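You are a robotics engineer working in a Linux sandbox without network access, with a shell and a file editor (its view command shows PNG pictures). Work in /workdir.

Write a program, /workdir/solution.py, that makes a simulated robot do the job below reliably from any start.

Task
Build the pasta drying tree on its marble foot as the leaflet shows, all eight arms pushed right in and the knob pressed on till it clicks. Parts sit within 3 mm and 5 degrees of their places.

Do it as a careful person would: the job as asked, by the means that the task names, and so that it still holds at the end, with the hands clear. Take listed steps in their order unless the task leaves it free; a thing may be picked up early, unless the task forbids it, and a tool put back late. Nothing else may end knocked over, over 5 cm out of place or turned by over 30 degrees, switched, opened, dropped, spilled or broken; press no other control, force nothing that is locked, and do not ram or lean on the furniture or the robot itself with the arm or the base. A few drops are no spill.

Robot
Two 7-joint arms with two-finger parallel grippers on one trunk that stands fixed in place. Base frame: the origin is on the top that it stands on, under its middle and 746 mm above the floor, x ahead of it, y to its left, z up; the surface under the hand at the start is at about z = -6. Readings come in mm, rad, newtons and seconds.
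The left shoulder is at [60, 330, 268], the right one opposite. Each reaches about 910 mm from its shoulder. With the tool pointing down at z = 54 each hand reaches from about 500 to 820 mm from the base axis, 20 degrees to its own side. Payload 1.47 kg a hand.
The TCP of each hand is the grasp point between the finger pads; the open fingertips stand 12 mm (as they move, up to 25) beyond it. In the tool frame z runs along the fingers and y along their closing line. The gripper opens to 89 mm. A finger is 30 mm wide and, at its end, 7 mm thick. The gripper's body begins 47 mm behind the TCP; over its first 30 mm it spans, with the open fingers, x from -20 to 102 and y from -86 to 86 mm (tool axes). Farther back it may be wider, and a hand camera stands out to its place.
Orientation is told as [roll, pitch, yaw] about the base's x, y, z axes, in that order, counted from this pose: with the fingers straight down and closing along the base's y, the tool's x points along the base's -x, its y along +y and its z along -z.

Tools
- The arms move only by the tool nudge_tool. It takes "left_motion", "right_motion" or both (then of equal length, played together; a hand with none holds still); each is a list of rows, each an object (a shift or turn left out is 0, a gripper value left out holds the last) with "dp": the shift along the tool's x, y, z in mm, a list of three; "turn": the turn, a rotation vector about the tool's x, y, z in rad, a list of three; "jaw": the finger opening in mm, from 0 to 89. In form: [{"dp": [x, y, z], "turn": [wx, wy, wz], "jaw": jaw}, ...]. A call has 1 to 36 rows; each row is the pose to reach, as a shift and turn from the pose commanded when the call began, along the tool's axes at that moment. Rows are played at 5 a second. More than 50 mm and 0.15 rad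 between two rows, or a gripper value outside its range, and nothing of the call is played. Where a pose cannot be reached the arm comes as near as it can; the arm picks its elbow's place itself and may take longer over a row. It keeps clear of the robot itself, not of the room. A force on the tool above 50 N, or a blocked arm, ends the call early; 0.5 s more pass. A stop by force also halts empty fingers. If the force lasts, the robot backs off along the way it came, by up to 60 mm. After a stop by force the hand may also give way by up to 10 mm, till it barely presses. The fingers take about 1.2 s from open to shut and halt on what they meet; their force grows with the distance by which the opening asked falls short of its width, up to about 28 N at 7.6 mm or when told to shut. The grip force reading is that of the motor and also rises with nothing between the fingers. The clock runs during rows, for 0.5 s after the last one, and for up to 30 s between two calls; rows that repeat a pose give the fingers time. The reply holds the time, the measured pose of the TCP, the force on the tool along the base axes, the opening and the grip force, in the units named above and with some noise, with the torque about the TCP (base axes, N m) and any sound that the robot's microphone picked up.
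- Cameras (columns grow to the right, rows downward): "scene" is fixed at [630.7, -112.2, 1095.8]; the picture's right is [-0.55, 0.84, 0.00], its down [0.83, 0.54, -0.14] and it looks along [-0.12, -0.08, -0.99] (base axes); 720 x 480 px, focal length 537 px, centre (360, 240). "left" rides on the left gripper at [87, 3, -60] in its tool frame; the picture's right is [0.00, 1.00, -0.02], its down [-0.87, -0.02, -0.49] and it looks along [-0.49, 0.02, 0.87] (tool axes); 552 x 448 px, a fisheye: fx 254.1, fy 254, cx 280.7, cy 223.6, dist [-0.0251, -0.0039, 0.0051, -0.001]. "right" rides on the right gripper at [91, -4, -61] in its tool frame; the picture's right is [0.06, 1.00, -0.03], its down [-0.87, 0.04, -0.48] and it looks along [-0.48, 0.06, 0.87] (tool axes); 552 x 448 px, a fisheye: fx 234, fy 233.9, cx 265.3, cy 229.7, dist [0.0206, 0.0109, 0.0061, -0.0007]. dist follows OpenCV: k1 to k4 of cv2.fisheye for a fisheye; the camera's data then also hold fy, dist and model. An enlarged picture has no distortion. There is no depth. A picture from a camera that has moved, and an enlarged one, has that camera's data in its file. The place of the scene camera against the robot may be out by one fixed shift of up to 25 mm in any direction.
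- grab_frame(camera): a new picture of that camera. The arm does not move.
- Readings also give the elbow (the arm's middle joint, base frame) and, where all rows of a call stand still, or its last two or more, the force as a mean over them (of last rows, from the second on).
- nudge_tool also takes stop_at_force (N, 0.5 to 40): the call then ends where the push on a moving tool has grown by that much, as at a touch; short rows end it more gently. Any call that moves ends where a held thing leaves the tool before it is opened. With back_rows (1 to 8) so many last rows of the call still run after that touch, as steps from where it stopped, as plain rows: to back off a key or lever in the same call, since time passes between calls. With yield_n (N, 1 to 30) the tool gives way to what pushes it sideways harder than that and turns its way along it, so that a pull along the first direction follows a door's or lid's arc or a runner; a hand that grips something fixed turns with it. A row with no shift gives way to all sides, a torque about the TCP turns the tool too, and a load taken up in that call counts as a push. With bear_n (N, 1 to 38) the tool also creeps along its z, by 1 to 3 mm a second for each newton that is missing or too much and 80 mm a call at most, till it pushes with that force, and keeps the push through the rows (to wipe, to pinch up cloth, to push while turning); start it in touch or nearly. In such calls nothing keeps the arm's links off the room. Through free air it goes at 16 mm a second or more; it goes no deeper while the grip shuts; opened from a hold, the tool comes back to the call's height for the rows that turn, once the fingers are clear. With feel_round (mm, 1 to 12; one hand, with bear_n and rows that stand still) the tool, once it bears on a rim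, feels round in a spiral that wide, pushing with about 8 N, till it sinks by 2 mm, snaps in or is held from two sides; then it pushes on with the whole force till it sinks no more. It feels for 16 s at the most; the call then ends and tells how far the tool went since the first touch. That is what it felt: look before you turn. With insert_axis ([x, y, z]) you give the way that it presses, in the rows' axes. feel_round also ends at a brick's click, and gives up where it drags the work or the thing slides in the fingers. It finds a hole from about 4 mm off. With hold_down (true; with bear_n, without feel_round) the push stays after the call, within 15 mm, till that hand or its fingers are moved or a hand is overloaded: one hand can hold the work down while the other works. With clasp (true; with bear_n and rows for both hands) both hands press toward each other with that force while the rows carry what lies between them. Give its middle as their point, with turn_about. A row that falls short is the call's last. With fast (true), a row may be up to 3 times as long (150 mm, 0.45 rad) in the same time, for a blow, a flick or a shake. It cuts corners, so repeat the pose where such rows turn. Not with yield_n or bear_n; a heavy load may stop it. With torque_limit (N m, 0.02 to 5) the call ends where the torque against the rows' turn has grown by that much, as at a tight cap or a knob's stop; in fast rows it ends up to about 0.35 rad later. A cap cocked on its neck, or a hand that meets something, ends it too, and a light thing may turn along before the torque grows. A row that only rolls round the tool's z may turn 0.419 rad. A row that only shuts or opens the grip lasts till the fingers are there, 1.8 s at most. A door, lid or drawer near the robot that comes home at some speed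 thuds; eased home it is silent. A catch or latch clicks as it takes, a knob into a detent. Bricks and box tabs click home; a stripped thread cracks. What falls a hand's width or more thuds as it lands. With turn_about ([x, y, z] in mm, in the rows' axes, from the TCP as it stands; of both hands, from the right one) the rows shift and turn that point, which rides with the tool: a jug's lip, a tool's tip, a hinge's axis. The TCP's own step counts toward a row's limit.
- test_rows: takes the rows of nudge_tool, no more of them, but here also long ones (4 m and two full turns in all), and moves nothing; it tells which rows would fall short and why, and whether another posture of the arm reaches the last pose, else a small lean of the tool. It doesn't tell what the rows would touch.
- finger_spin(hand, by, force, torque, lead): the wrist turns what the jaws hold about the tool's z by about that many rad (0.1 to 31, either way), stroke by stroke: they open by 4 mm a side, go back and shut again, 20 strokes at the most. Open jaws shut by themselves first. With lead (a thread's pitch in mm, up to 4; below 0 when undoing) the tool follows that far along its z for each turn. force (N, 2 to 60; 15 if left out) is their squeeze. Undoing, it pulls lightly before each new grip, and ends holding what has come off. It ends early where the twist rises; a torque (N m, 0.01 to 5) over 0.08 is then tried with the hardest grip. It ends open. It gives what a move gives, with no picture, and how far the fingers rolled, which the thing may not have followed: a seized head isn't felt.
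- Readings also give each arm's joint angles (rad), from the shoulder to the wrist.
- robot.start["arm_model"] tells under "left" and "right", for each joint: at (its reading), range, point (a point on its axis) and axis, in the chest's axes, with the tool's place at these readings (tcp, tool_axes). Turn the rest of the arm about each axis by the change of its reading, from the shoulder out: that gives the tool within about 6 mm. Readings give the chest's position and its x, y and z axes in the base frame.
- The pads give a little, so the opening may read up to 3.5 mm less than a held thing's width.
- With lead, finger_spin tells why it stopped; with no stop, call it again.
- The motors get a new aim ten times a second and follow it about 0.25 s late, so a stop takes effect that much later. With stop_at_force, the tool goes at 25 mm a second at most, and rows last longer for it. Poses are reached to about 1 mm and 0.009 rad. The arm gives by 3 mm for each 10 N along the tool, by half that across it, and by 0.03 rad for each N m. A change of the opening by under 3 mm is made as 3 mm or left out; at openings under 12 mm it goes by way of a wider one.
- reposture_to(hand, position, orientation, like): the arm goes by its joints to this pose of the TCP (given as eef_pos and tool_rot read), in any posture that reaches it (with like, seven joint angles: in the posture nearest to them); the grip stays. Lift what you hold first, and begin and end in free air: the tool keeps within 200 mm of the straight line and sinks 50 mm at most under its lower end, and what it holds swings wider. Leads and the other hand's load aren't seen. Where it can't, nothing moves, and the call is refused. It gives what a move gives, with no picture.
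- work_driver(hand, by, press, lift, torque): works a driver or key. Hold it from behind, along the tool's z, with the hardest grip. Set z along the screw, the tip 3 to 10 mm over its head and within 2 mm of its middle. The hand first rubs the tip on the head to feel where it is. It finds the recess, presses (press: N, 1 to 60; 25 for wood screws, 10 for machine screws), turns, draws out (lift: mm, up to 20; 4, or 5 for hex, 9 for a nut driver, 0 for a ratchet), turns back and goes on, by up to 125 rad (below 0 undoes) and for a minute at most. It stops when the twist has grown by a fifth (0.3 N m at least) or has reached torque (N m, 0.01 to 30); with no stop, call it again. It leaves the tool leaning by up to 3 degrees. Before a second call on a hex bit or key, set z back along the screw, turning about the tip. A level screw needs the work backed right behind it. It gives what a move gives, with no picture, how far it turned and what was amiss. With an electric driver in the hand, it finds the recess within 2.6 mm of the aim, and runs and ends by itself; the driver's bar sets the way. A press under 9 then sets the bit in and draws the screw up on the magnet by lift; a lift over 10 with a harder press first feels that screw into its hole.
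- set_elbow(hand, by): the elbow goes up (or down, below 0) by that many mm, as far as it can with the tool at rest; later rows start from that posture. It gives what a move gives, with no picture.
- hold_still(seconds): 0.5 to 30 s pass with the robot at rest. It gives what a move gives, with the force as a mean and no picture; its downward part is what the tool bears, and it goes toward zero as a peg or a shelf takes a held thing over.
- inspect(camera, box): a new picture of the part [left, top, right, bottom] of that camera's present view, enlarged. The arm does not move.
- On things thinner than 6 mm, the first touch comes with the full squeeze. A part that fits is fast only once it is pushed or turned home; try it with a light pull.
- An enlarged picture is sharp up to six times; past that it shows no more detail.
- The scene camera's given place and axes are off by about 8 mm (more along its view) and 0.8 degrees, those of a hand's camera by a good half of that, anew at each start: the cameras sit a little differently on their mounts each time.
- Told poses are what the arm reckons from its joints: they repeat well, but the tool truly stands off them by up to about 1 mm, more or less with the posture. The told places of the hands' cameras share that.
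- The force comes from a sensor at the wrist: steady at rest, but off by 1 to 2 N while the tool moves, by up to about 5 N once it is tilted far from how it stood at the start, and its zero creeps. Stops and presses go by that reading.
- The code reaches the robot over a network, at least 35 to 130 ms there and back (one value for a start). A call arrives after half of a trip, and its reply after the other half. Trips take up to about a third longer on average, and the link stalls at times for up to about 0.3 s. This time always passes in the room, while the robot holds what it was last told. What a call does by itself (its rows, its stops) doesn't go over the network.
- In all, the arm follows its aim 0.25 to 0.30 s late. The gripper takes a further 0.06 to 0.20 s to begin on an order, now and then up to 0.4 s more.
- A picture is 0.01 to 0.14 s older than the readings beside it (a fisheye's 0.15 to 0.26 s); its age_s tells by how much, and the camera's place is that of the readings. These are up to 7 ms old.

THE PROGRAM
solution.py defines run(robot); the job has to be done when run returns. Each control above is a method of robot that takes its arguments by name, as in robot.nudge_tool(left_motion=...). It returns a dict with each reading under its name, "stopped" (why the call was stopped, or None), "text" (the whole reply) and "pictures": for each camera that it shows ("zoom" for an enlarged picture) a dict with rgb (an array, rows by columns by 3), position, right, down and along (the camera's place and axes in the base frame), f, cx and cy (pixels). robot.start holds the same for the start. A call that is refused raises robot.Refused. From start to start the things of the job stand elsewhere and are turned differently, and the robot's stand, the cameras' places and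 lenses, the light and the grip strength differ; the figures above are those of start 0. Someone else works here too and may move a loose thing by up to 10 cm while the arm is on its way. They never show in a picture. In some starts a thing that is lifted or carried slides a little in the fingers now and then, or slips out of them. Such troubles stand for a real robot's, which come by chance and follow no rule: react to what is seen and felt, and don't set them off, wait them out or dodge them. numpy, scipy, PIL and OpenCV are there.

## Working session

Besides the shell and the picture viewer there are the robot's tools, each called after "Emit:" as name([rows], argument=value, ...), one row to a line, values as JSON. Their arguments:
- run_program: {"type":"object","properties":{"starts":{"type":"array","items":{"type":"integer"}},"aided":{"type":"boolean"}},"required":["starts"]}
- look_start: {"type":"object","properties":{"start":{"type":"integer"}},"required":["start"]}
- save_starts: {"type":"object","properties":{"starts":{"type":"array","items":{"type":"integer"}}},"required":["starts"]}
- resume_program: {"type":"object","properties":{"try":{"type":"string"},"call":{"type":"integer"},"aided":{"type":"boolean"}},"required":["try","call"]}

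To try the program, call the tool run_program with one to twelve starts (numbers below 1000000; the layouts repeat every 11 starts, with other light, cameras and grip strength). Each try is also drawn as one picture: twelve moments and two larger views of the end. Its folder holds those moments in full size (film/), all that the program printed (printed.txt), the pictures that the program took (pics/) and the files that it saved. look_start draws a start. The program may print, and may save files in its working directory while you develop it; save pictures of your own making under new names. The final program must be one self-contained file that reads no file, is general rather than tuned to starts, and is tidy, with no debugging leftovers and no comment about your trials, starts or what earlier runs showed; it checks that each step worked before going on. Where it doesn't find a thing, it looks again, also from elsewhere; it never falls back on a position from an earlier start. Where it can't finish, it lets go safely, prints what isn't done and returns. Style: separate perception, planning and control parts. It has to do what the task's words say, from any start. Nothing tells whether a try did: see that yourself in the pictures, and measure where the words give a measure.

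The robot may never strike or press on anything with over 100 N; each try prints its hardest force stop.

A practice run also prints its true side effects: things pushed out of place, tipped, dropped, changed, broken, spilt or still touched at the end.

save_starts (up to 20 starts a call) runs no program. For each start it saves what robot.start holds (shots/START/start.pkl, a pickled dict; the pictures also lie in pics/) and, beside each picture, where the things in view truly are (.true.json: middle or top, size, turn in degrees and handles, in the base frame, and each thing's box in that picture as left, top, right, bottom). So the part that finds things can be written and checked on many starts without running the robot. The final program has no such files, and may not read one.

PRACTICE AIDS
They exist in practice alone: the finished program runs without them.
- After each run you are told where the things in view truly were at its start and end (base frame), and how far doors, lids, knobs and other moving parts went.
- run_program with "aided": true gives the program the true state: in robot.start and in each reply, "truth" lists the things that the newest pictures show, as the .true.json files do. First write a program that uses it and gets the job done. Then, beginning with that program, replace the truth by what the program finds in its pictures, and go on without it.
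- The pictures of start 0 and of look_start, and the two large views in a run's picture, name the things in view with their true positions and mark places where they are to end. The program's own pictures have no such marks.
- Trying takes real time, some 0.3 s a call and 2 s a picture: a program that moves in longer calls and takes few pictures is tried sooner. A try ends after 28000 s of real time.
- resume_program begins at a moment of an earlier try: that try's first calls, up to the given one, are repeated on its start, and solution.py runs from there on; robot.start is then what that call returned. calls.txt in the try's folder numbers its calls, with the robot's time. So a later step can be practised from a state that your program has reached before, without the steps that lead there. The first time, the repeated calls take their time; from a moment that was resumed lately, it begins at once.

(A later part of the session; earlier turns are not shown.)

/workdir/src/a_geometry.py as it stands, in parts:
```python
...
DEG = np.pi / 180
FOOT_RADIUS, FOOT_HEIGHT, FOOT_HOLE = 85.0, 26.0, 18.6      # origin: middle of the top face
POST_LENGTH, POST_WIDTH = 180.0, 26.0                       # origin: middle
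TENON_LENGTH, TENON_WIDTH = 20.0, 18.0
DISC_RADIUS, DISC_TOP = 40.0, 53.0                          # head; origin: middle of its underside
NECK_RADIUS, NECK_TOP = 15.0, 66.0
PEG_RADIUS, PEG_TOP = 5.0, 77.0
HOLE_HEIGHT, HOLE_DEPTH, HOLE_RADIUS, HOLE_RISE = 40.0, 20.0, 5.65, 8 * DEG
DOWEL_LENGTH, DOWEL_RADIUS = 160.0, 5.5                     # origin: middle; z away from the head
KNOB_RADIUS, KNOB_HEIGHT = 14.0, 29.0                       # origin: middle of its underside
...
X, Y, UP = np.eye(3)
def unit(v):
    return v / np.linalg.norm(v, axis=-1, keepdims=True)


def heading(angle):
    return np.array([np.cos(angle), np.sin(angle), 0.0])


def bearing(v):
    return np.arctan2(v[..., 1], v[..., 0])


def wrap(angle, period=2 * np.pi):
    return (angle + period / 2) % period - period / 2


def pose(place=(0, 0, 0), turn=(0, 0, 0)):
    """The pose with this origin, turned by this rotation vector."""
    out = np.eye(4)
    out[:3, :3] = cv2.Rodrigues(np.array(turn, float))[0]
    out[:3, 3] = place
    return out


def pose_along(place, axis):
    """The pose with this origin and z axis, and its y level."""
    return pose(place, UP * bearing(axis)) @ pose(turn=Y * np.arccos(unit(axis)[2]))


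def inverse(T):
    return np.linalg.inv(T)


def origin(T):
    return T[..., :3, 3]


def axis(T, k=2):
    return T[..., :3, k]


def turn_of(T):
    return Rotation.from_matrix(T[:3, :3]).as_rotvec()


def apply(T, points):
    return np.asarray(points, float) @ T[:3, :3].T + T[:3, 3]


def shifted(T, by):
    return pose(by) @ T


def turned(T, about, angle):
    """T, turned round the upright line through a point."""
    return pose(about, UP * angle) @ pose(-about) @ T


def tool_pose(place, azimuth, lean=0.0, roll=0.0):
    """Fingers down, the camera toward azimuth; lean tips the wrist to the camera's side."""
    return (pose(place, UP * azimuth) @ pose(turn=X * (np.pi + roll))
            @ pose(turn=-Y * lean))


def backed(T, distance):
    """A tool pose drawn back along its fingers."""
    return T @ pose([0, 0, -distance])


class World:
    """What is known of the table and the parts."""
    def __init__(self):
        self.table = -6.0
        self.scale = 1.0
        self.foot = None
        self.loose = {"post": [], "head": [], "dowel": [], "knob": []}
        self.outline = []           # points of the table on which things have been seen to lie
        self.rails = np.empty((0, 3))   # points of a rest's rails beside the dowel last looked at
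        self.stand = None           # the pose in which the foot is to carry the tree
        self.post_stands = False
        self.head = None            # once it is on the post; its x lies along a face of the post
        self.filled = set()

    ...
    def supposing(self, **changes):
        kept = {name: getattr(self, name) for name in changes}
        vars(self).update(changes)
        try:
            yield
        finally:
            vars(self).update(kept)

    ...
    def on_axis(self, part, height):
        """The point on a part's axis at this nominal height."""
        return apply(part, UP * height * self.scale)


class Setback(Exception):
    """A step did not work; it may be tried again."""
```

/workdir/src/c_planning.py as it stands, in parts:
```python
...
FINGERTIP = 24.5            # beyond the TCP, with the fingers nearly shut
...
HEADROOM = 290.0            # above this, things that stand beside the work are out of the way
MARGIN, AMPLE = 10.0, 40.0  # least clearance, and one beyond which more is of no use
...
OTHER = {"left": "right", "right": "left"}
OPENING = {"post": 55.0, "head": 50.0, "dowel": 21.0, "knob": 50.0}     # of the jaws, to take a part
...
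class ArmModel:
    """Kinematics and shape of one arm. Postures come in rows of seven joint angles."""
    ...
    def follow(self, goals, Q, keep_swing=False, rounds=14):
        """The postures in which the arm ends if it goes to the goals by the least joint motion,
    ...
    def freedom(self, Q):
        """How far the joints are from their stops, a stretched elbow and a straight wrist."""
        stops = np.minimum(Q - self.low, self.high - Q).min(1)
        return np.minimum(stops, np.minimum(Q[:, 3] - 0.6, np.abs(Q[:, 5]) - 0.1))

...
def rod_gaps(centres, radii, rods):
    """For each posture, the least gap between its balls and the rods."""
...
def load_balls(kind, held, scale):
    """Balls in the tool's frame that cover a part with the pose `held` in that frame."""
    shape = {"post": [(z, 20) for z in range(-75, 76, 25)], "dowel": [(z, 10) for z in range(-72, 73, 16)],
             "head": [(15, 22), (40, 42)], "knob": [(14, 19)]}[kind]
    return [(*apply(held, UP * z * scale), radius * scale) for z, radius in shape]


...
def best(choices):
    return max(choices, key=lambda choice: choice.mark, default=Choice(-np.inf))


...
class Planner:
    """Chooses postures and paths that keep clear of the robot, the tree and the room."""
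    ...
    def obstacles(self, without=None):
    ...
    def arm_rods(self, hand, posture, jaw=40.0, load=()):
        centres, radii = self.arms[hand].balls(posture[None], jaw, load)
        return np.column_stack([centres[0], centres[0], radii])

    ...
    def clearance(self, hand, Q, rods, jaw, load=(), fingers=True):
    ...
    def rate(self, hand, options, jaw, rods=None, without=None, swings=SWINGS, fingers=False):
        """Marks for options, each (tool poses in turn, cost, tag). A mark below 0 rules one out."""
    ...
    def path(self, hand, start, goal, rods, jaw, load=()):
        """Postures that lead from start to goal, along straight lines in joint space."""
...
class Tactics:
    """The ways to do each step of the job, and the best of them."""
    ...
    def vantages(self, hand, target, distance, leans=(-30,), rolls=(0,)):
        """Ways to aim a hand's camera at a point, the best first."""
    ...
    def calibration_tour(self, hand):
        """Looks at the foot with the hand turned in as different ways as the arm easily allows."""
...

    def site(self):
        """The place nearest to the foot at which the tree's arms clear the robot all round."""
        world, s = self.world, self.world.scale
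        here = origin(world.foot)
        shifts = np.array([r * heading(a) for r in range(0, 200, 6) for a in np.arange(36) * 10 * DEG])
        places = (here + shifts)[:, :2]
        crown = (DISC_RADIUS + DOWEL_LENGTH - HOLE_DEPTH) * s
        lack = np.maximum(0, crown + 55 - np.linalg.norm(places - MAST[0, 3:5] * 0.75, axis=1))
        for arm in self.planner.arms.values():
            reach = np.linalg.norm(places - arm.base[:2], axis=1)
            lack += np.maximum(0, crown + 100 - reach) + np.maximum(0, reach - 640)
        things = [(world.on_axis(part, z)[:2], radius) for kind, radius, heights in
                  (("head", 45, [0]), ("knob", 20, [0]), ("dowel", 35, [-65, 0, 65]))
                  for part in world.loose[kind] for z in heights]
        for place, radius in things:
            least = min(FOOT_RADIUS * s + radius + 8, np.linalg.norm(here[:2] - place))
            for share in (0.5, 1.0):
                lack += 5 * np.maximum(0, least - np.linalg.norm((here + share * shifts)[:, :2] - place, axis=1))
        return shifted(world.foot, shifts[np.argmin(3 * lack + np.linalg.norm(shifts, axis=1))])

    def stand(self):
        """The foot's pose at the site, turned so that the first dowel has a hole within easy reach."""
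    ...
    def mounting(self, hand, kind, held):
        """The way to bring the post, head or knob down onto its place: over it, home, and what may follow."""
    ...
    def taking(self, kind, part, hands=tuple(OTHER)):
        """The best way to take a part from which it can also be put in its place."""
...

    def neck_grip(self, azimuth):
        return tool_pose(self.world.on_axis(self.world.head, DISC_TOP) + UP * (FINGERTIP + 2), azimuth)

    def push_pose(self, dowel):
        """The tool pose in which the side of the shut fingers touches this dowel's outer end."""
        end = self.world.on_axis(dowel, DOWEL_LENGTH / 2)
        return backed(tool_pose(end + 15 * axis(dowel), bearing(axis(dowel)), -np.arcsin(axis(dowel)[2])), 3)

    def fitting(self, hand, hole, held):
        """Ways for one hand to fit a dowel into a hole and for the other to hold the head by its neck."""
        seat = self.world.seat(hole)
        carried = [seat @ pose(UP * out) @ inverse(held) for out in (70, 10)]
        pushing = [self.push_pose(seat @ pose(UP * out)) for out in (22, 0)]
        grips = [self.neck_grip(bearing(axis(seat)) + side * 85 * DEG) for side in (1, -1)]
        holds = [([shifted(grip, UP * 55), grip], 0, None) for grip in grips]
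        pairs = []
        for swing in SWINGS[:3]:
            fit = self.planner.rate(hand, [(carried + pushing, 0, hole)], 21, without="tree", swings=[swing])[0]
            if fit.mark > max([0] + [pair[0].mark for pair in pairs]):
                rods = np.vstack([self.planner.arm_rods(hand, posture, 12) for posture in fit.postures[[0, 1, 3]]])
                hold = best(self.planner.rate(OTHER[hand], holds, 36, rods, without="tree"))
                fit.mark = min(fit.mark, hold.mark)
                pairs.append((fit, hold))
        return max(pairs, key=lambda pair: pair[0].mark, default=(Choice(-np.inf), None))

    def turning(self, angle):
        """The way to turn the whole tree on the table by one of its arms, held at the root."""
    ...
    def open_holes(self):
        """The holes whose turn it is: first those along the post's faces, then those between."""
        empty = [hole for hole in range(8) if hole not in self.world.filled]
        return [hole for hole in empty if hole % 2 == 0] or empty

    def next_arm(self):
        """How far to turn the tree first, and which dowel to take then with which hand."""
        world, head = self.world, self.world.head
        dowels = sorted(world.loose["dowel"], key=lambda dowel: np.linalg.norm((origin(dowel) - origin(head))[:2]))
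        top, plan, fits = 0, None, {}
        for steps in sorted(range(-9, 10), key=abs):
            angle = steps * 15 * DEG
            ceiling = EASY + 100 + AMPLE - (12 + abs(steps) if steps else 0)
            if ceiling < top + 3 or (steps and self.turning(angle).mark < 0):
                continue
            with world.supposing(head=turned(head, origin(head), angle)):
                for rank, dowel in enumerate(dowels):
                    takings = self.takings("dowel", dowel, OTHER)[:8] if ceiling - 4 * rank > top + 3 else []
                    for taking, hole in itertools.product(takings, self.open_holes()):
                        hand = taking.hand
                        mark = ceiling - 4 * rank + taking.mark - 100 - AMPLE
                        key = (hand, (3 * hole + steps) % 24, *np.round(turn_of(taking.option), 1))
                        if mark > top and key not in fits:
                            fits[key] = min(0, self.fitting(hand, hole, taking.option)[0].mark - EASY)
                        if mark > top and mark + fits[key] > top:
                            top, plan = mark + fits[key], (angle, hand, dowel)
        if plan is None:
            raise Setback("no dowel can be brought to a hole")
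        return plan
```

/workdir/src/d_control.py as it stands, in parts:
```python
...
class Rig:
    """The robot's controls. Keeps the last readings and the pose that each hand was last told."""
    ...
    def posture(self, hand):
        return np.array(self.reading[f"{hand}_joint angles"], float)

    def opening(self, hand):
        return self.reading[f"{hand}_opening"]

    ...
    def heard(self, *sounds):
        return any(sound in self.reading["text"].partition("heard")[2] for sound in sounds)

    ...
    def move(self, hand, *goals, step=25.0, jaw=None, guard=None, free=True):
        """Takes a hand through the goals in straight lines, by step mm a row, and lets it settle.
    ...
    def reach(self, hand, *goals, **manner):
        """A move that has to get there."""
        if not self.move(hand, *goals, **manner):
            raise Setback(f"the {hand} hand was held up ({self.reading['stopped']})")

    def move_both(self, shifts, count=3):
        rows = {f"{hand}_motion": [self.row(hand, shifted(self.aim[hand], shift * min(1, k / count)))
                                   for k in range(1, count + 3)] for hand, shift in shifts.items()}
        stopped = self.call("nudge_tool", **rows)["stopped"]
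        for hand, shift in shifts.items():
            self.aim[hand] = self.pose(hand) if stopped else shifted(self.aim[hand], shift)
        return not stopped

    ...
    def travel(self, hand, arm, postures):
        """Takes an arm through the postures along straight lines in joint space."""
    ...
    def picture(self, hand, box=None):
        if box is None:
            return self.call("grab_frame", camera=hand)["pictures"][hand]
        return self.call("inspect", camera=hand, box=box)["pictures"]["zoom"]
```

```bash
cd /workdir; cat > src/e_job.py <<'EOF'

# ======================================================================================
# The job
# ======================================================================================

WIDTH = {"post": POST_WIDTH, "head": 2 * NECK_RADIUS, "dowel": 2 * DOWEL_RADIUS, "knob": 2 * KNOB_RADIUS}
SURVEY_SPOTS = [(260, 170), (400, -190), (180, -60), (570, -200), (90, 130), (270, 330), (420, 20), (260, -260)]
SEATING_FORCE = 41.0        # more than a dowel's press fit takes


@dataclass
class Load:
    hand: str
    kind: str
    held: np.ndarray        # the part's pose in the tool's frame


class Job:
    def __init__(self, robot):
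        self.rig, self.world = Rig(robot), World()
        self.sight = Sight(self.world, robot.start["pictures"], self.rig.aim)
        self.arms = {hand: ArmModel(robot.start, hand, self.sight.mounts[hand]) for hand in OTHER}
        self.planner = Planner(self.world, self.arms)
        self.tactics = Tactics(self.world, self.planner)
        self.load = None

    # ---- getting about

    def carried(self, hand):
        load = self.load
        return load_balls(load.kind, load.held, self.world.scale) if load and load.hand == hand else ()

    def go(self, hand, posture):
        rig, other = self.rig, OTHER[hand]
        if np.abs(rig.posture(hand) - posture).max() > 0.02:
            rods = self.planner.arm_rods(other, rig.posture(other), rig.opening(other), self.carried(other))
            route = self.planner.path(hand, rig.posture(hand), posture, rods, rig.opening(hand), self.carried(hand))
            rig.travel(hand, self.arms[hand], route)

    def park(self, hand):
        self.go(hand, self.planner.rest[hand])

    def begin(self, choice, what, jaw=None, alone=True):
        """Brings a hand to the first pose of a choice, with the other hand out of the way."""
        if choice.mark < 0:
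            raise Setback(f"no hand can {what}")
        if alone:
            self.park(OTHER[choice.hand])
        self.go(choice.hand, choice.postures[0])
        self.rig.reach(choice.hand, choice.poses[0], jaw=jaw)
        return choice.hand

    def get_ready(self):
        rig = self.rig
        for hand in OTHER:
            rise = max(0, HEADROOM + 50 - rig.pose(hand)[2, 3])
            rig.move(hand, shifted(rig.aim[hand], UP * rise))
        near = {hand: np.linalg.norm(origin(rig.pose(hand)) - self.arms[OTHER[hand]].base) for hand in OTHER}
        for hand in sorted(OTHER, key=near.get):
            self.park(hand)

    # ---- looking

    def look(self, hand, points=None):
        """A picture from a hand's camera, enlarged so as to just show the points."""
        tool = self.rig.pose(hand)
        box = None if points is None else self.sight.box(hand, tool, points)
        return self.sight.view(hand, tool, self.rig.picture(hand, box))

    def survey(self, wanted, first=None):
        """Looks over the table from one place after another till it has seen so many of each kind."""
        world = self.world
        hands = [hand for hand in OTHER if not self.carried(hand)]
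        spots = ([] if first is None else [first[:2]]) + SURVEY_SPOTS
        seen = {kind: [] for kind in wanted}
        for spot in spots:
            choice = best(choice for hand in hands
                          for choice in self.tactics.vantages(hand, np.r_[spot, world.table], 440, (-30, -15)))
            if choice.mark < 0:
                continue
            view = self.look(self.begin(choice, "look", jaw=89))
            hidden = np.vstack([self.planner.obstacles("head")]
                               + [self.planner.arm_rods(hand, self.rig.posture(hand), 89) for hand in OTHER])
            self.sight.scan(view, hidden, seen)
            if all(sum(mark > SURE for mark, _ in seen[kind]) >= count for kind, count in wanted.items()):
                break
        for kind, count in wanted.items():
            parts = [part for _, part in seen[kind][:count]]
            if not parts:
                raise Setback(f"no {kind} is to be seen")
            if kind == "foot":
                world.foot = parts[0]
            else:
                world.loose[kind] = parts
            world.outline += [corner[:2] for part in parts for corner in self.sight.bounds(kind, part, -5)]

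    def find_parts(self):
        self.survey({"foot": 1, "post": 1, "head": 1, "knob": 1, "dowel": 8})

    def measure_foot(self):
        """Finds the foot, the table's height, the kit's size and how the cameras sit on the hands."""
        if self.world.foot is None:
            self.survey({"foot": 1})
        views = {hand: [] for hand in OTHER}
        for hand in OTHER:
            for choice in self.tactics.calibration_tour(hand):
                self.begin(choice, "look at the foot")
                views[hand].append(self.look(hand, self.sight.bounds("foot", self.world.foot, 18)))
        offsets = self.sight.calibrate(views)
        if offsets is None:
            self.world.foot = None
            raise Setback("the looks at the foot don't agree")
        for hand, offset in offsets.items():
            self.rig.offset[hand] = self.rig.offset[hand] + offset
            self.rig.aim[hand] = shifted(self.rig.aim[hand], offset)

    def locate(self, hand, kind, part):
        """A loose part's pose, from where the hand is and from a step aside."""
        rig = self.rig
        here, bounds = rig.aim[hand], self.sight.bounds(kind, part, 18)
        views = []
        aside = self.tactics.step_aside(hand, rig.posture(hand), rig.opening(hand))
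        if aside is not None:
            rig.reach(hand, here @ aside)
            views.append(self.look(hand, bounds))
            rig.reach(hand, here)
        views.append(self.look(hand, bounds))
        found = self.sight.fit(kind, part, views, "lying")
        if found is not None and kind == "dowel":
            self.world.rails = self.sight.rails(found, views[-1])
        return found

    # ---- taking and putting

    def take(self, kind, part, hands=tuple(OTHER)):
        """Looks at a loose part from close by, grips it and lifts it."""
        rig, world = self.rig, self.world
        choice = self.tactics.taking(kind, part, hands)
        for _ in range(3):
            hand = self.begin(choice, f"take the {kind}", jaw=56)
            found = self.locate(hand, kind, part)
            if found is None:
                self.lose(kind, origin(part))
                raise Setback(f"the {kind} is not where it was")
            part[:] = found
            choice = self.tactics.taking(kind, part, hands, near=(hand, rig.pose(hand)))
            if choice.hand == hand and np.abs(choice.postures[0] - rig.posture(hand)).max() < 0.3:
                break
        else:
            raise Setback(f"no grip on the {kind} holds up to a close look")
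        clear, over, grasp = choice.poses
        rig.reach(hand, over, jaw=OPENING[kind])
        idle = rig.force(hand)
        rig.move(hand, grasp, step=3, guard=6, free=False)
        self.ease(hand, idle)
        if rig.pose(hand)[2, 3] - grasp[2, 3] > 4.5:
            raise Setback(f"the fingers met something above the {kind}")
        width = rig.grip(hand, 0)
        if not -4 < width - WIDTH[kind] * world.scale < 2.5:
            raise Setback(f"the fingers shut to {width} mm, which is not the {kind}")
        held = inverse(rig.pose(hand)) @ grasp @ choice.option
        held = pose(origin(held) * [1, 0, 1], np.cross(axis(held), axis(held) * [1, 0, 1])) @ pose(turn=turn_of(held))
        self.load = Load(hand, kind, held)
        world.loose[kind] = [other for other in world.loose[kind] if other is not part]
        world.rails = np.empty((0, 3))
        rig.reach(hand, shifted(rig.aim[hand], UP * 12), over, clear, step=15)
        self.check_load()

    def ease(self, hand, idle):
        """Lifts a hand that bears on something till it just doesn't."""
        for _ in range(3):
            push = (self.rig.force(hand) - idle)[2]
            if push < 1.2:
                return
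            self.rig.move(hand, shifted(self.rig.aim[hand], UP * (0.7 + push / 3)), free=False)

    def lose(self, kind, near):
        self.world.loose[kind] = []
        self.last_seen = near

    def need(self, kind, count=1):
        if not self.world.loose[kind]:
            self.survey({kind: count}, getattr(self, "last_seen", None))

    def check_load(self):
        load = self.load
        if self.rig.opening(load.hand) < WIDTH[load.kind] * self.world.scale - 5:
            self.load = None
            self.lose(load.kind, origin(self.rig.pose(load.hand)))
            raise Setback(f"the {load.kind} slipped out of the fingers")

    def check_hold(self):
        """Sees with the carrying hand's camera how its load lies in the fingers."""
        self.check_load()
        load, tool = self.load, self.rig.pose(self.load.hand)
        view = self.look(load.hand, self.sight.bounds(load.kind, tool @ load.held, 10, held=True))
        held = self.sight.fit(load.kind, load.held, [view.within(tool)], "held")
        if held is not None:
            load.held = held

    def aim_load(self, goal, at, step=15):
        """Brings the load to a pose, truest at this height on its axis."""
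        rig, load = self.rig, self.load
        rig.reach(load.hand, goal @ inverse(load.held), step=step)
        error = self.world.on_axis(goal, at) - self.world.on_axis(rig.pose(load.hand) @ load.held, at)
        if np.linalg.norm(error) > 0.45:
            rig.reach(load.hand, shifted(rig.aim[load.hand], error))

    def lower(self, home, at, depth, force):
        """Lowers the load into or onto its place till it bears; tells how far short of home it is."""
        rig, load = self.rig, self.load
        self.aim_load(shifted(home, UP * (depth + 5)), at)
        rig.move(load.hand, shifted(rig.aim[load.hand], -UP * (depth + 5 + force / 3)), step=2, guard=force, free=False)
        self.check_load()
        return self.world.on_axis(rig.pose(load.hand) @ load.held, at)[2] - self.world.on_axis(home, at)[2]

    def let_go(self, hand, jaw, *retreat):
        self.rig.grip(hand, jaw)
        if self.carried(hand):
            self.load = None
        self.rig.reach(hand, *retreat)

    def bring(self, kind):
        """Takes the post, head or knob, unless it is in hand, and carries it over its place."""
        if not self.load:
            self.need(kind)
            self.take(kind, self.world.loose[kind][0])
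        choice = self.tactics.mounting(self.load.hand, kind, self.load.held)
        home = choice.poses[1] @ self.load.held if choice.mark > 0 else None
        self.begin(choice, f"mount the {kind}")
        return choice, home

    def recover(self):
        """After a setback: empty hands open, and the hands draw back."""
        rig = self.rig
        if self.load:
            try:
                self.check_load()
            except Setback as trouble:
                print(trouble)
        for hand in OTHER:
            if not self.carried(hand) and rig.opening(hand) < 45:
                rig.grip(hand, max(21, rig.opening(hand) + 10 * (rig.reading[f"{hand}_grasp_force"] > 8)))
            if rig.pose(hand)[2, 3] < HEADROOM:
                rig.move(hand, backed(shifted(rig.aim[hand], UP * 25), 35), step=10)

    # ---- the steps

    def set_post(self):
        rig, world = self.rig, self.world
        if world.foot is None:
            self.measure_foot()
        world.stand = self.tactics.stand()
        choice, home = self.bring("post")
        hand = choice.hand
        foot = self.sight.fit("socket", world.foot, [self.look(hand, self.sight.bounds("socket", world.foot, 14))], "level")
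        if foot is None:
            world.foot = None
            raise Setback("the foot is not where it was")
        home, world.foot = foot @ inverse(world.foot) @ home, foot
        for offset in PECKS:
            self.check_hold()
            if self.lower(shifted(home, offset), -POST_LENGTH / 2, TENON_LENGTH * world.scale, 14) < 4:
                break
            rig.reach(hand, shifted(rig.aim[hand], UP * 25), step=10)
        else:
            raise Setback("the post won't go into the foot")
        self.shift_foot(hand, home)
        self.let_go(hand, OPENING["post"], backed(rig.aim[hand], 70))
        world.post_stands = True

    def shift_foot(self, hand, post):
        """Slides the foot by the post to where the tree has room."""
        rig, world = self.rig, self.world
        grip = post @ inverse(self.load.held)
        shift, angle = origin(world.stand) - origin(world.foot), turn_of(inverse(world.foot) @ world.stand)[2]
        if np.linalg.norm(shift) > 6 or abs(angle) > 8 * DEG:
            play = unit(shift + 1e-6) * min(7, np.linalg.norm(shift) / 2)
            beyond = angle + 3.5 * DEG * np.sign(angle) * (abs(angle) > 8 * DEG)
            way = [shifted(turned(grip, origin(post), share * beyond), share * (shift + play))
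                   for share in (0, 0.5, 1)]
            rig.reach(hand, *way, step=6, free=False)
            grip, world.foot = shifted(turned(grip, origin(post), angle), shift), world.stand
        rig.reach(hand, grip, step=6, free=False)

    def set_head(self):
        rig, world = self.rig, self.world
        choice, home = self.bring("head")
        hand = choice.hand
        post = world.foot @ pose(UP * (POST_LENGTH / 2 - TENON_LENGTH) * world.scale)
        rig.reach(hand, choice.poses[0] @ pose(-X * 50))
        found = self.sight.fit("post", post, [self.look(hand, self.sight.bounds("post", post, 20))], "standing")
        if found is None:
            raise Setback("the post is not where it was")
        home, world.foot = found @ inverse(post) @ home, found @ inverse(post) @ world.foot
        for offset, twist in itertools.product(PECKS, (0, choice.option)):
            self.check_hold()
            goal = shifted(turned(home, origin(home), twist), offset)
            if self.lower(goal, 0, TENON_LENGTH * world.scale, 6) < 6:
                break
            rig.reach(hand, shifted(rig.aim[hand], UP * 12), step=10)
        else:
            raise Setback("the head won't go onto the post")
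        rig.reach(hand, goal @ inverse(self.load.held), free=False)
        self.let_go(hand, OPENING["head"], shifted(rig.aim[hand], UP * 55))
        world.head = world.foot @ pose(UP * (POST_LENGTH - 2 * TENON_LENGTH) * world.scale)
        self.see_head(hand)

    def see_head(self, hand):
        world = self.world
        head = self.sight.fit("head", world.head, [self.look(hand, self.sight.bounds("head", world.head, 22))], "standing")
        if head is None:
            raise Setback("the head is not where it was")
        world.head = head

    def free_knob(self):
        """Moves the knob aside if the tree's arms would keep the hands from it."""
        rig, world = self.rig, self.world
        if not self.load:
            self.need("knob")
            if self.tactics.knob_is_handy(world.loose["knob"][0]):
                return
            self.take("knob", world.loose["knob"][0])
        self.put_down()

    def put_down(self):
        """Puts the load on a free spot of the table from which it is easily taken."""
        rig, load = self.rig, self.load
        choice = self.tactics.putting(load.hand, load.kind, load.held)
        hand = self.begin(choice, f"put the {load.kind} down")
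        self.check_hold()
        self.aim_load(shifted(choice.option, UP * 10), 0)
        idle = rig.force(hand)
        rig.move(hand, shifted(rig.aim[hand], -UP * 13), step=2, guard=3, free=False)
        self.ease(hand, idle)
        self.let_go(hand, OPENING[load.kind], shifted(rig.aim[hand], UP * 15), choice.poses[0])
        self.world.loose[load.kind].append(choice.option)

    def turn_tree(self, angle):
        rig, world = self.rig, self.world
        choice = self.tactics.turning(angle)
        hand = self.begin(choice, "turn the tree", jaw=36)
        rig.reach(hand, choice.poses[1], step=5, guard=4)
        if not 5 < rig.grip(hand, 0) < 14:
            raise Setback("the fingers missed the arm by which to turn the tree")
        start = rig.pose(hand)
        way = [turned(rig.aim[hand], origin(world.head), share * angle) for share in np.linspace(0, 1, 9)[1:]]
        rig.move(hand, *way, step=6, free=False)
        motion = rig.pose(hand) @ inverse(start)
        world.head = motion @ world.head
        self.let_go(hand, 30, shifted(rig.aim[hand], UP * 50))

    def fit_arm(self):
        rig, world = self.rig, self.world
        if not self.load:
            self.need("dowel", 8 - len(world.filled))
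            angle, hand, dowel = self.tactics.next_arm()
            if angle:
                self.turn_tree(angle)
            self.take("dowel", dowel, [hand])
        hand = self.load.hand
        fit, hold = max((self.tactics.fitting(hand, hole, self.load.held) for hole in self.tactics.open_holes()),
                        key=lambda pair: pair[0].mark)
        self.begin(fit, "bring the dowel to a hole")
        self.check_load()
        holder = self.hold_head(hold)
        self.enter_dowel(hand, holder, fit.option)
        self.press_dowel(hand, holder, fit.option)
        if len(world.filled) == 8:
            self.centre_play(holder)
        self.let_go(holder, OPENING["head"], shifted(rig.aim[holder], UP * 55))

    def hold_head(self, hold):
        rig = self.rig
        holder = self.begin(hold, "hold the head", jaw=OPENING["head"], alone=False)
        self.see_head(holder)
        grip = self.tactics.neck_grip(bearing(axis(hold.poses[0], 0)))
        rig.reach(holder, shifted(grip, UP * 28))
        idle = rig.force(holder)
        rig.move(holder, grip, step=3, guard=4, free=False)
        self.ease(holder, idle)
        if abs(rig.grip(holder, 0) - WIDTH["head"] * self.world.scale) > 4:
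            raise Setback("the fingers missed the head's neck")
        return holder

    def enter_dowel(self, hand, holder, hole):
        """Starts the carried dowel in its hole, guided by the camera of the hand that holds the head."""
        rig, world, load = self.rig, self.world, self.load
        depth = HOLE_DEPTH * world.scale
        self.see_head(holder)
        seat = world.seat(hole)
        views = []
        for gap in (45, 14):
            rig.reach(hand, seat @ pose(UP * (depth + gap)) @ inverse(load.held))
            tool = rig.pose(hand)
            views.append(self.look(holder, self.sight.bounds("dowel", tool @ load.held, 14, held=True)).within(tool))
        held = self.sight.fit("dowel", load.held, views, "held")
        if held is None:
            raise Setback("the dowel is not to be seen in the fingers")
        load.held = held
        for offset in PECKS:
            self.aim_load(seat @ pose(offset + UP * (depth + 4)), -DOWEL_LENGTH / 2)
            before, idle = rig.aim[hand], rig.force(hand)
            rig.reach(hand, shifted(before, -9 * axis(seat)), step=2, free=False)
            self.check_load()
            if (rig.force(hand) - idle) @ axis(seat) < 5:
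                rig.reach(hand, shifted(before, -17 * axis(seat)), step=3, free=False)
                return
            rig.reach(hand, before, step=5)
        rig.reach(hand, shifted(before, 40 * axis(seat)))
        raise Setback("the dowel won't go into its hole")

    def press_dowel(self, hand, holder, hole):
        """Lets go of the started dowel and pushes it home by its end, against the hand on the neck."""
        rig, world = self.rig, self.world
        seat = world.seat(hole)
        out = axis(seat)
        behind = self.tactics.push_pose(seat @ pose(UP * (HOLE_DEPTH * world.scale + 2)))
        rig.reach(hand, shifted(rig.aim[hand], 4 * out), free=False)
        self.let_go(hand, 26, shifted(rig.aim[hand], 45 * out), behind)
        rig.grip(hand, 0)
        idle, anchor, rest = rig.force(hand), origin(rig.pose(holder)), rig.aim[holder]
        force, advance = 0, 16
        for _ in range(14):
            give = (anchor - origin(rig.pose(holder))) @ out
            if not rig.move_both({hand: (give - advance) * out, holder: give * out}, count=int(advance / 3) + 1):
                break
            force = (rig.force(hand) - idle) @ out
            if force > SEATING_FORCE:
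                break
            advance = np.clip((SEATING_FORCE + 4 - force) / 3, 1, 8)
        rig.move_both({hand: origin(behind) - origin(rig.aim[hand]) + 10 * out,
                       holder: origin(rest) - origin(rig.aim[holder])}, count=5)
        world.filled.add(hole)
        rig.reach(hand, shifted(rig.aim[hand], UP * 50))

    def centre_play(self, holder):
        """Turns the head to the middle of the play that the post has in it and in the foot."""

    def set_knob(self):
        rig, world = self.rig, self.world
        choice, home = self.bring("knob")
        hand = choice.hand
        self.see_head(hand)
        home = shifted(home, world.on_axis(world.head, NECK_TOP) - origin(home))
        for offset in PECKS:
            self.check_hold()
            short = self.lower(shifted(home, offset), 0, (PEG_TOP - NECK_TOP) * world.scale, 22)
            if rig.heard("snap", "click") or short < 7:
                break
            rig.reach(hand, shifted(rig.aim[hand], UP * 20), step=10)
        else:
            raise Setback("the knob won't go onto its peg")
        top = tool_pose(world.on_axis(world.head, NECK_TOP + KNOB_HEIGHT) + UP * FINGERTIP, bearing(axis(rig.aim[hand], 0)))
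        self.let_go(hand, OPENING["knob"], shifted(rig.aim[hand], UP * 40), shifted(top, UP * 14))
        rig.grip(hand, 0)
        rig.move(hand, shifted(top, -UP * 16), step=1.5, guard=36, free=False)
        rig.reach(hand, shifted(top, UP * 50), step=10)

    def clear_hands(self):
        for hand in OTHER:
            self.park(hand)

    def attempt(self, step, tries=5):
        for left in reversed(range(tries)):
            try:
                return step()
            except Setback as trouble:
                print(f"{step.__name__}: {trouble}")
                if not left:
                    raise
                self.recover()

    def steps(self):
        return ([self.get_ready, self.find_parts, self.measure_foot, self.set_post, self.set_head, self.free_knob]
                + [self.fit_arm] * 8 + [self.set_knob, self.clear_hands])


def run(robot):
    job = Job(robot)
    for step in job.steps():
        job.attempt(step)
EOF
python3 - <<'EOF'
s=open('/workdir/src/c_planning.py').read()
s=s.replace('''    def site(self):''','''    def step_aside(self, hand, posture, jaw):
        """A free step across a hand's view, in the tool's frame, for a second look; None if there is none."""
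        planner, arm = self.planner, self.planner.arms[hand]
        steps = np.array([pose([0, side, -back]) for side in (55, -55, 35, -35) for back in (0, 25)])
        Q, reached = arm.follow(arm.tool(posture[None]) @ steps, np.tile(posture, (len(steps), 1)))
        rods = np.vstack([planner.obstacles(), planner.arm_rods(OTHER[hand], planner.rest[OTHER[hand]])])
        room = np.minimum(planner.clearance(hand, Q, rods, jaw), 130 * arm.freedom(Q))
        room = np.where(reached, np.minimum(room, 2 * MARGIN), 0)
        return steps[room.argmax()] if room.max() > MARGIN else None

    def site(self):''')
s=s.replace('''    def neck_grip(self''','''    def knob_is_handy(self, knob):
        """Whether the knob is still well within reach with arms all round the tree."""
        now = self.taking("knob", knob).mark
        with self.world.supposing(filled=np.arange(0, 8, 0.25)):
            return self.taking("knob", knob).mark >= min(now - 8, 115)

    def putting(self, hand, kind, held):
        """The way to lay a part on a free spot among the others. The option is its pose there."""
        world, s = self.world, self.world.scale
        outline = np.array(world.outline)
        faces = ConvexHull(outline).equations
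        spots = np.array(list(itertools.product(*map(np.arange, outline.min(0), outline.max(0), (25, 25)))))
        size = {"post": 95, "head": 45, "dowel": 85, "knob": 20}[kind]
        room = -(spots @ faces[:, :2].T + faces[:, 2]).max(1) + 25
        rods = [(*origin(world.foot), *origin(world.foot), FOOT_RADIUS * s + 10), (0, 0, 0, 0, 0, 0, 110)]
        rods += [(*arm.base, *arm.base, 130) for arm in self.planner.arms.values()]
        rods += [(*world.on_axis(part, -80), *world.on_axis(part, 80), 45) for part in world.seen_dowels]
        rods += [(*origin(part), *origin(part), 60) for other in ("head", "knob") for part in world.loose[other]]
        points = np.column_stack([spots, np.full(len(spots), world.table)])
        room = np.minimum(room, rod_gaps(points[:, None], np.zeros(1), np.array(rods))) - size
        away = np.linalg.norm(spots - origin(world.foot)[:2], axis=1)
        carry = np.linalg.norm(spots - self.planner.arms[hand].base[:2], axis=1)
        costs = -np.minimum(room, 15) - np.minimum(away, 290) / 4 + np.abs(carry - 420) / 30 + 90
        options = []
        for n in np.argsort(costs)[:12]:
            for azimuth in np.arange(8) * np.pi / 4:
                part = (pose(points[n], UP * azimuth) if kind in ("head", "knob") else
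                        pose_along(points[n] + UP * s * (DOWEL_RADIUS if kind == "dowel" else POST_WIDTH / 2),
                                   heading(azimuth)))
                grip = part @ inverse(held)
                options.append(([backed(shifted(grip, UP * 25), 45), grip], min(costs[n], 90), part))
        with world.supposing(filled=np.arange(0, 8, 0.25) if kind == "knob" else world.filled):
            return best(self.planner.rate(hand, options, OPENING[kind]))

    def neck_grip(self''')
open('/workdir/src/c_planning.py','w').write(s)
s=open('/workdir/src/a_geometry.py').read()
s=s.replace('''        self.rails = np''','''        self.seen_dowels = []       # where dowels have lain, and so the rests stand
        self.rails = np''')
open('/workdir/src/a_geometry.py','w').write(s)
s=open('/workdir/src/e_job.py').read()
s=s.replace('''            world.outline += [corner''','''            world.seen_dowels += [part.copy() for part in parts if kind == "dowel"]
            world.outline += [corner''')
s=s.replace('''SEATING_FORCE =''','''PECKS = [np.zeros(3)] + [r * heading(a * np.pi / 2) for r in (2.0, 3.8) for a in (0, 2, 1, 3)]  # tries round a hole
SEATING_FORCE =''')
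open('/workdir/src/e_job.py','w').write(s)
EOF
cat > src/b_perception.py <<'EOF'

# ======================================================================================
# Perception
# ======================================================================================

SURE = 1.0                  # mark above which a thing seen from afar needs no second look


class View:
    """A picture, its lens and the pose of its camera."""

    def __init__(self, picture, camera, tool=None):
        self.picture, self.camera, self.tool = picture, camera, tool
        self.focal = np.array([picture["f"], picture.get("fy", picture["f"])], float)
        self.centre = np.array([picture["cx"], picture["cy"]], float)
        self.size = np.array(picture["rgb"].shape[1::-1])

    def within(self, frame):
        """The same view with its camera's pose told in another frame."""
        return View(self.picture, inverse(frame) @ self.camera, inverse(frame) @ self.tool)

    def project(self, points):
        seen = (points - origin(self.camera)) @ self.camera[:3, :3]
        if self.picture.get("model") != "fisheye":
            return seen[..., :2] / np.maximum(seen[..., 2:], 1e-3) * self.focal + self.centre
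        off = np.linalg.norm(seen[..., :2], axis=-1, keepdims=True) + 1e-9
        angle = np.arctan2(off, seen[..., 2:])
        bent = angle * np.polyval([*self.picture["dist"][::-1], 1], angle ** 2)
        return seen[..., :2] * bent / off * self.focal + self.centre


class Sight:
    def __init__(self, world, pictures, tools):
        self.world = world
        self.lenses = {hand: pictures[hand] for hand in tools}
        self.mounts = {}
        for hand, tool in tools.items():
            axes = np.column_stack([pictures[hand][key] for key in ("right", "down", "along")])
            self.mounts[hand] = inverse(tool) @ pose(pictures[hand]["position"], Rotation.from_matrix(axes).as_rotvec())

    def view(self, hand, tool, picture):
        return View(picture, tool @ self.mounts[hand], tool)

    def box(self, hand, tool, points):
        """The part of a hand camera's picture that shows the points."""
        view = self.view(hand, tool, self.lenses[hand])
        pixels = view.project(points)
        low = np.clip(pixels.min(0), 0, view.size - 40)
        return [int(edge) for edge in (*low, *np.clip(pixels.max(0), low + 40, view.size))]

    def bounds(self, kind, part, margin, held=False):
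        """Points round a part, or round its leading end if it is held."""
        radius, low, high = {"foot": (FOOT_RADIUS, 0, 0), "socket": (FOOT_HOLE, 0, 0),
                             "post": (POST_WIDTH / 2, -90, -35 if held else 90), "head": (DISC_RADIUS, 35, 55),
                             "dowel": (DOWEL_RADIUS, -80, -10 if held else 80),
                             "knob": (KNOB_RADIUS, 0, KNOB_HEIGHT)}[kind]
        s, flat = self.world.scale, kind in ("foot", "socket", "head")
        return apply(part, [heading(k * np.pi / 4) * (radius * s + margin) + UP * (z * s + side * margin * (not flat))
                            for k in range(8) for side, z in ((-1, low), (1, high))])
EOF
cat > dev/shim.py <<'EOF'

# ---------------- dev shim
import pickle as _pk, time as _tm, traceback as _tb, sys as _sys
np.set_printoptions(precision=1,suppress=True,linewidth=220)
D=type('D',(),dict(n=0,truth=[],log=[],t0=_tm.time(),job=None))
_call=Rig.call
def call(self,control,**a):
    D.n+=1
    r=_call(self,control,**a)
    if r.get('pictures'):
        for k,p in r['pictures'].items(): p['n']=D.n; p['name']=k; p['truth']=r.get('truth')
        if r.get('truth'): D.truth=r['truth']
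    elif VERBOSE:
        f=_sys._getframe(1)
        while f.f_code.co_name in('move','reach','travel','go','grip','move_both','begin'): f=f.f_back
        for h in [h for h in OTHER if h+'_motion' in a or a.get('hand')==h]:
            ex=[x[:150] for x in r['text'].split('\n') if not x.startswith(('left_','right_','chest','time','head pan')) and 'joints allow' not in x]
            print('   .',D.n,f.f_code.co_name,control[:3],h[0],r['time'],np.array(r[h+'_eef_pos']),'F',self.force(h),'M',r[h+'_moment'],'o',r[h+'_opening'],('dq %.2f'%np.abs(self.posture(h)-a['like']).max()) if 'like' in a else '',ex or '')
    return r
Rig.call=call
NAMES={'foot':'marble foot','socket':'marble foot','post':'square post','head':'round head','dowel':'dowel arm','knob':'green knob'}
def true_pose(kind,t,w,guess=None):
    c=np.array(t['centre'],float); y=t['yaw']*DEG; s=w.scale
    def near(y,per): return y if guess is None else bearing(axis(guess,0))+wrap(y-bearing(axis(guess,0)),per)
    if kind in('foot','socket'): return pose([c[0],c[1],(c[2]+13*s+t['foot_top_z'][1])/2],UP*near(y,np.pi/2))
    if kind=='head': return pose(c-UP*38.5*s,UP*near(y,np.pi/4))
    if kind=='knob': return pose(c-UP*14.5*s,UP*near(0,1e-6))
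    if kind=='post' and (t['tilt']<30 or t['tilt']>150): return pose(c,UP*near(y,np.pi/2))
    d=heading(y+(np.pi/2 if kind=='post' else 0))
    if guess is not None and d@axis(guess)<0: d=-d
    return pose_along(c,d)
def vmeta(v): return dict(n=v.picture['n'],name=v.picture['name'],camera=v.camera,tool=v.tool,truth=v.picture['truth'])
def wmeta(w): return _pk.loads(_pk.dumps(vars(w)))
def run(robot):
    job=D.job=Job(robot)
    try:
        for step in job.steps()[:STEPS]:
            print('##',step.__name__,'call',D.n,'t',job.rig.reading['time'],'real',int(_tm.time()-D.t0))
            job.attempt(step)
    except Exception: print(_tb.format_exc()[-1500:])
    _pk.dump(D.log,open('log.pkl','wb'))
    print('\n'*40+'## end call',D.n,'t',job.rig.reading['time'],'real',int(_tm.time()-D.t0),'filled',len(job.world.filled))
EOF
cat > dev/stub.py <<'EOF'
def scan(self,view,hidden,seen):
    D.log.append(dict(f='scan',view=vmeta(view),hidden=hidden,world=wmeta(self.world),kinds=list(seen)))
    for kind in seen:
        for t in D.truth:
            if t['name']==NAMES[kind] and t['centre'][2]<60:
                p=true_pose(kind,t,self.world)
                if all(np.linalg.norm(origin(p)-origin(q))>8 for _,q in seen[kind]): seen[kind].append((2,p))
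def calibrate(self,views):
    w=self.world; D.log.append(dict(f='calibrate',views={h:[vmeta(v) for v in vs] for h,vs in views.items()},world=wmeta(w),mounts=dict(self.mounts)))
    t=[t for t in D.truth if t['name']=='marble foot'][0]; w.scale=t['size'][0]/170; w.foot=true_pose('foot',t,w); w.table=w.foot[2,3]-26*w.scale
    return {}
def fit(self,kind,guess,views,how):
    w=self.world; D.log.append(dict(f='fit',kind=kind,guess=guess.copy(),views=[vmeta(v) for v in views],how=how,world=wmeta(w),tools={h:D.job.rig.pose(h) for h in OTHER},jaws={h:D.job.rig.opening(h) for h in OTHER}))
    if how=='held' or not views[-1].picture['truth']: return guess
    c=[true_pose(kind,t,w,guess) for t in D.truth if t['name']==NAMES[kind]]
    if not c: return guess if how!='lying' else None
    p=min(c,key=lambda p:np.linalg.norm(origin(p)-origin(guess)))
    print('  fit',kind,how,origin(p)-origin(guess),[(t['centre'],t['yaw'],t['tilt']) for t in D.truth if t['name']==NAMES[kind] and kind!='dowel'])
    return p if np.linalg.norm(origin(p)-origin(guess))<22 else None
Sight.scan=scan; Sight.calibrate=calibrate; Sight.fit=fit; Sight.rails=lambda self,d,v: np.empty((0,3))
EOF
cat > build.sh <<'EOF'
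#!/bin/bash
# build.sh final | dev [STEPS] | stub [STEPS]
cd /workdir
cat src/a_geometry.py src/b_perception.py src/c_planning.py src/d_control.py src/e_job.py > solution.py
if [ "$1" != final ]; then echo "VERBOSE=True; STEPS=${2:-99}" >> solution.py; cat dev/shim.py >> solution.py; fi
if [ "$1" = stub ]; then cat dev/stub.py >> solution.py; fi
if [ "$1" = dev ]; then cat dev/spy.py >> solution.py; fi
python3 -m py_compile solution.py && wc -l solution.py
EOF
chmod +x build.sh; ./build.sh stub
```

```text
1417 solution.py
```

Emit:
run_program(starts=[6], aided=true)

```text
start 6: the program ran to its end; ended at 79 s after 59 calls; force stops 0; side effects: none; picture: runs/021_start6/film.png
truly, at the start (base frame, mm): marble foot middle [417.0, -119.0, 5.0], turned 138.0 degrees; square post middle [525.0, 19.0, 5.0], turned 55.0 degrees; round head middle [462.0, -355.0, 31.0], turned 33.0 degrees; dowel arm middle [683.0, -231.0, 9.0], turned -118.0 degrees; dowel arm middle [646.0, -211.0, 9.0], turned -118.0 degrees; dowel arm middle [608.0, -191.0, 9.0], turned -118.0 degrees; dowel arm middle [571.0, -171.0, 9.0], turned -118.0 degrees; dowel arm middle [274.0, 6.0, 9.0], turned -167.0 degrees; dowel arm middle [265.0, 47.0, 9.0], turned -167.0 degrees; dowel arm middle [255.0, 88.0, 9.0], turned -167.0 degrees; dowel arm middle [245.0, 130.0, 9.0], turned -167.0 degrees; green knob middle [172.0, -132.0, 6.0], turned 43.0 degrees; dowel rest middle [627.0, -201.0, 0.0], turned 152.0 degrees; dowel rest middle [260.0, 68.0, 0.0], turned 103.0 degrees; leaflet middle [298.0, -510.0, 115.0], turned 138.0 degrees
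truly, at the end (base frame, mm): marble foot middle [417.0, -119.0, 5.0], turned 138.0 degrees; square post middle [525.0, 19.0, 5.0], turned 55.0 degrees; round head middle [462.0, -355.0, 31.0], turned 33.0 degrees; dowel arm middle [683.0, -231.0, 9.0], turned -118.0 degrees; dowel arm middle [646.0, -211.0, 9.0], turned -118.0 degrees; dowel arm middle [608.0, -191.0, 9.0], turned -118.0 degrees; dowel arm middle [571.0, -171.0, 9.0], turned -118.0 degrees; dowel arm middle [274.0, 6.0, 9.0], turned -167.0 degrees; dowel arm middle [265.0, 47.0, 9.0], turned -167.0 degrees; dowel arm middle [255.0, 88.0, 9.0], turned -167.0 degrees; dowel arm middle [245.0, 130.0, 9.0], turned -167.0 degrees; green knob middle [172.0, -132.0, 6.0], turned 43.0 degrees; dowel rest middle [260.0, 68.0, 0.0], turned 103.0 degrees; dowel rest middle [627.0, -201.0, 0.0], turned 152.0 degrees
.01] o 88.8 dq 0.01 
   . 37 measure_foot rep r 53.8 [ 449.8 -133.8  123.4] F [-0.2  0.1  0. ] M [-0.01, -0.03, -0.02] o 88.8 dq 0.01 
   . 38 measure_foot nud r 55.0 [ 450.2 -134.2  124.2] F [ 0.1  0.2 -0.2] M [-0.06, 0.03, 0.03] o 88.8  
   . 40 measure_foot rep r 57.6 [ 430.7 -192.3  112.9] F [-0.2  0.3  0.1] M [-0.04, -0.02, 0.0] o 88.8 dq 0.03 
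   . 41 measure_foot rep r 59.2 [ 355.6 -104.3  110.3] F [ 0.1  0.  -0.4] M [0.01, 0.0, 0.0] o 88.8 dq 0.05 
   . 42 measure_foot nud r 60.4 [ 356.1 -104.7  110.3] F [ 0.1  0.  -0.1] M [0.0, 0.0, 0.0] o 88.8  
   . 44 measure_foot rep r 62.3 [450.  -90.6 120.9] F [-0.2  0.1  0. ] M [-0.02, -0.02, 0.0] o 88.8 dq 0.01 
   . 45 measure_foot nud r 63.5 [449.9 -91.  121.1] F [-0.2  0.1 -0.1] M [0.0, -0.02, 0.0] o 88.8  
   . 47 measure_foot rep r 65.3 [ 411.6 -171.5  116.3] F [ 0.   0.1 -0.3] M [0.0, 0.0, 0.01] o 88.8 dq 0.02 
   . 48 measure_foot nud r 66.5 [ 411.7 -170.8  116.6] F [ 0.   0.2 -0.1] M [-0.03, -0.01, -0.01] o 88.8  
   . 50 measure_foot rep r 68.2 [374.3 -62.1 111.8] F [-0.3  0.  -0.2] M [0.0, -0.04, -0.01] o 88.8 dq 0.06 
   . 51 measure_foot rep r 69.9 [429.3 -68.4 117.7] F [-0.2  0.1  0. ] M [-0.02, -0.02, 0.01] o 88.8 dq 0.01 
   . 52 measure_foot nud r 71.1 [429.1 -68.5 117.8] F [-0.2  0.1  0. ] M [-0.02, -0.03, 0.02] o 88.8  
## set_post call 53 t 71.1 real 72
   . 54 take rep r 74.2 [449.6  71.3  96. ] F [ 0.   0.  -0.1] M [-0.01, 0.01, 0.0] o 88.8 dq 0.02 
   . 55 take nud r 76.0 [449.6  71.2  95.9] F [ 0.1  0.  -0.1] M [0.0, 0.05, -0.02] o 56.0  
   . 56 locate nud r 77.7 [418.1  26.2  95.4] F [-0.1 -0.  -0.1] M [-0.05, 0.03, -0.04] o 56.0  
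   . 58 locate nud r 79.3 [449.4  71.   95.1] F [0.2 0.2 0.1] M [-0.03, -0.02, -0.01] o 56.0  
  fit post lying [0. 0. 0.] [([525.0, 19.0, 5.0], 55.0, 90)]
Traceback (most recent call last):
  File "solution.py", line 1394, in run
    job.attempt(step)
    ~~~~~~~~~~~^^^^^^
  File "solution.py", line 1339, in attempt
    return step()
  File "solution.py", line 1126, in set_post
    choice, home = self.bring("post")
                   ~~~~~~~~~~^^^^^^^^
  File "solution.py", line 1099, in bring
    self.take(kind, self.world.loose[kind][0])
    ~~~~~~~~~^^^^^^^^^^^^^^^^^^^^^^^^^^^^^^^^^
  File "solution.py", line 1018, in take
    choice = self.tactics.taking(kind, part, hands, near=(hand, rig.pose(hand)))
TypeError: Tactics.taking() got an unexpected keyword argument 'near'









































## end call 59 t 79.3 real 81 filled 0
```

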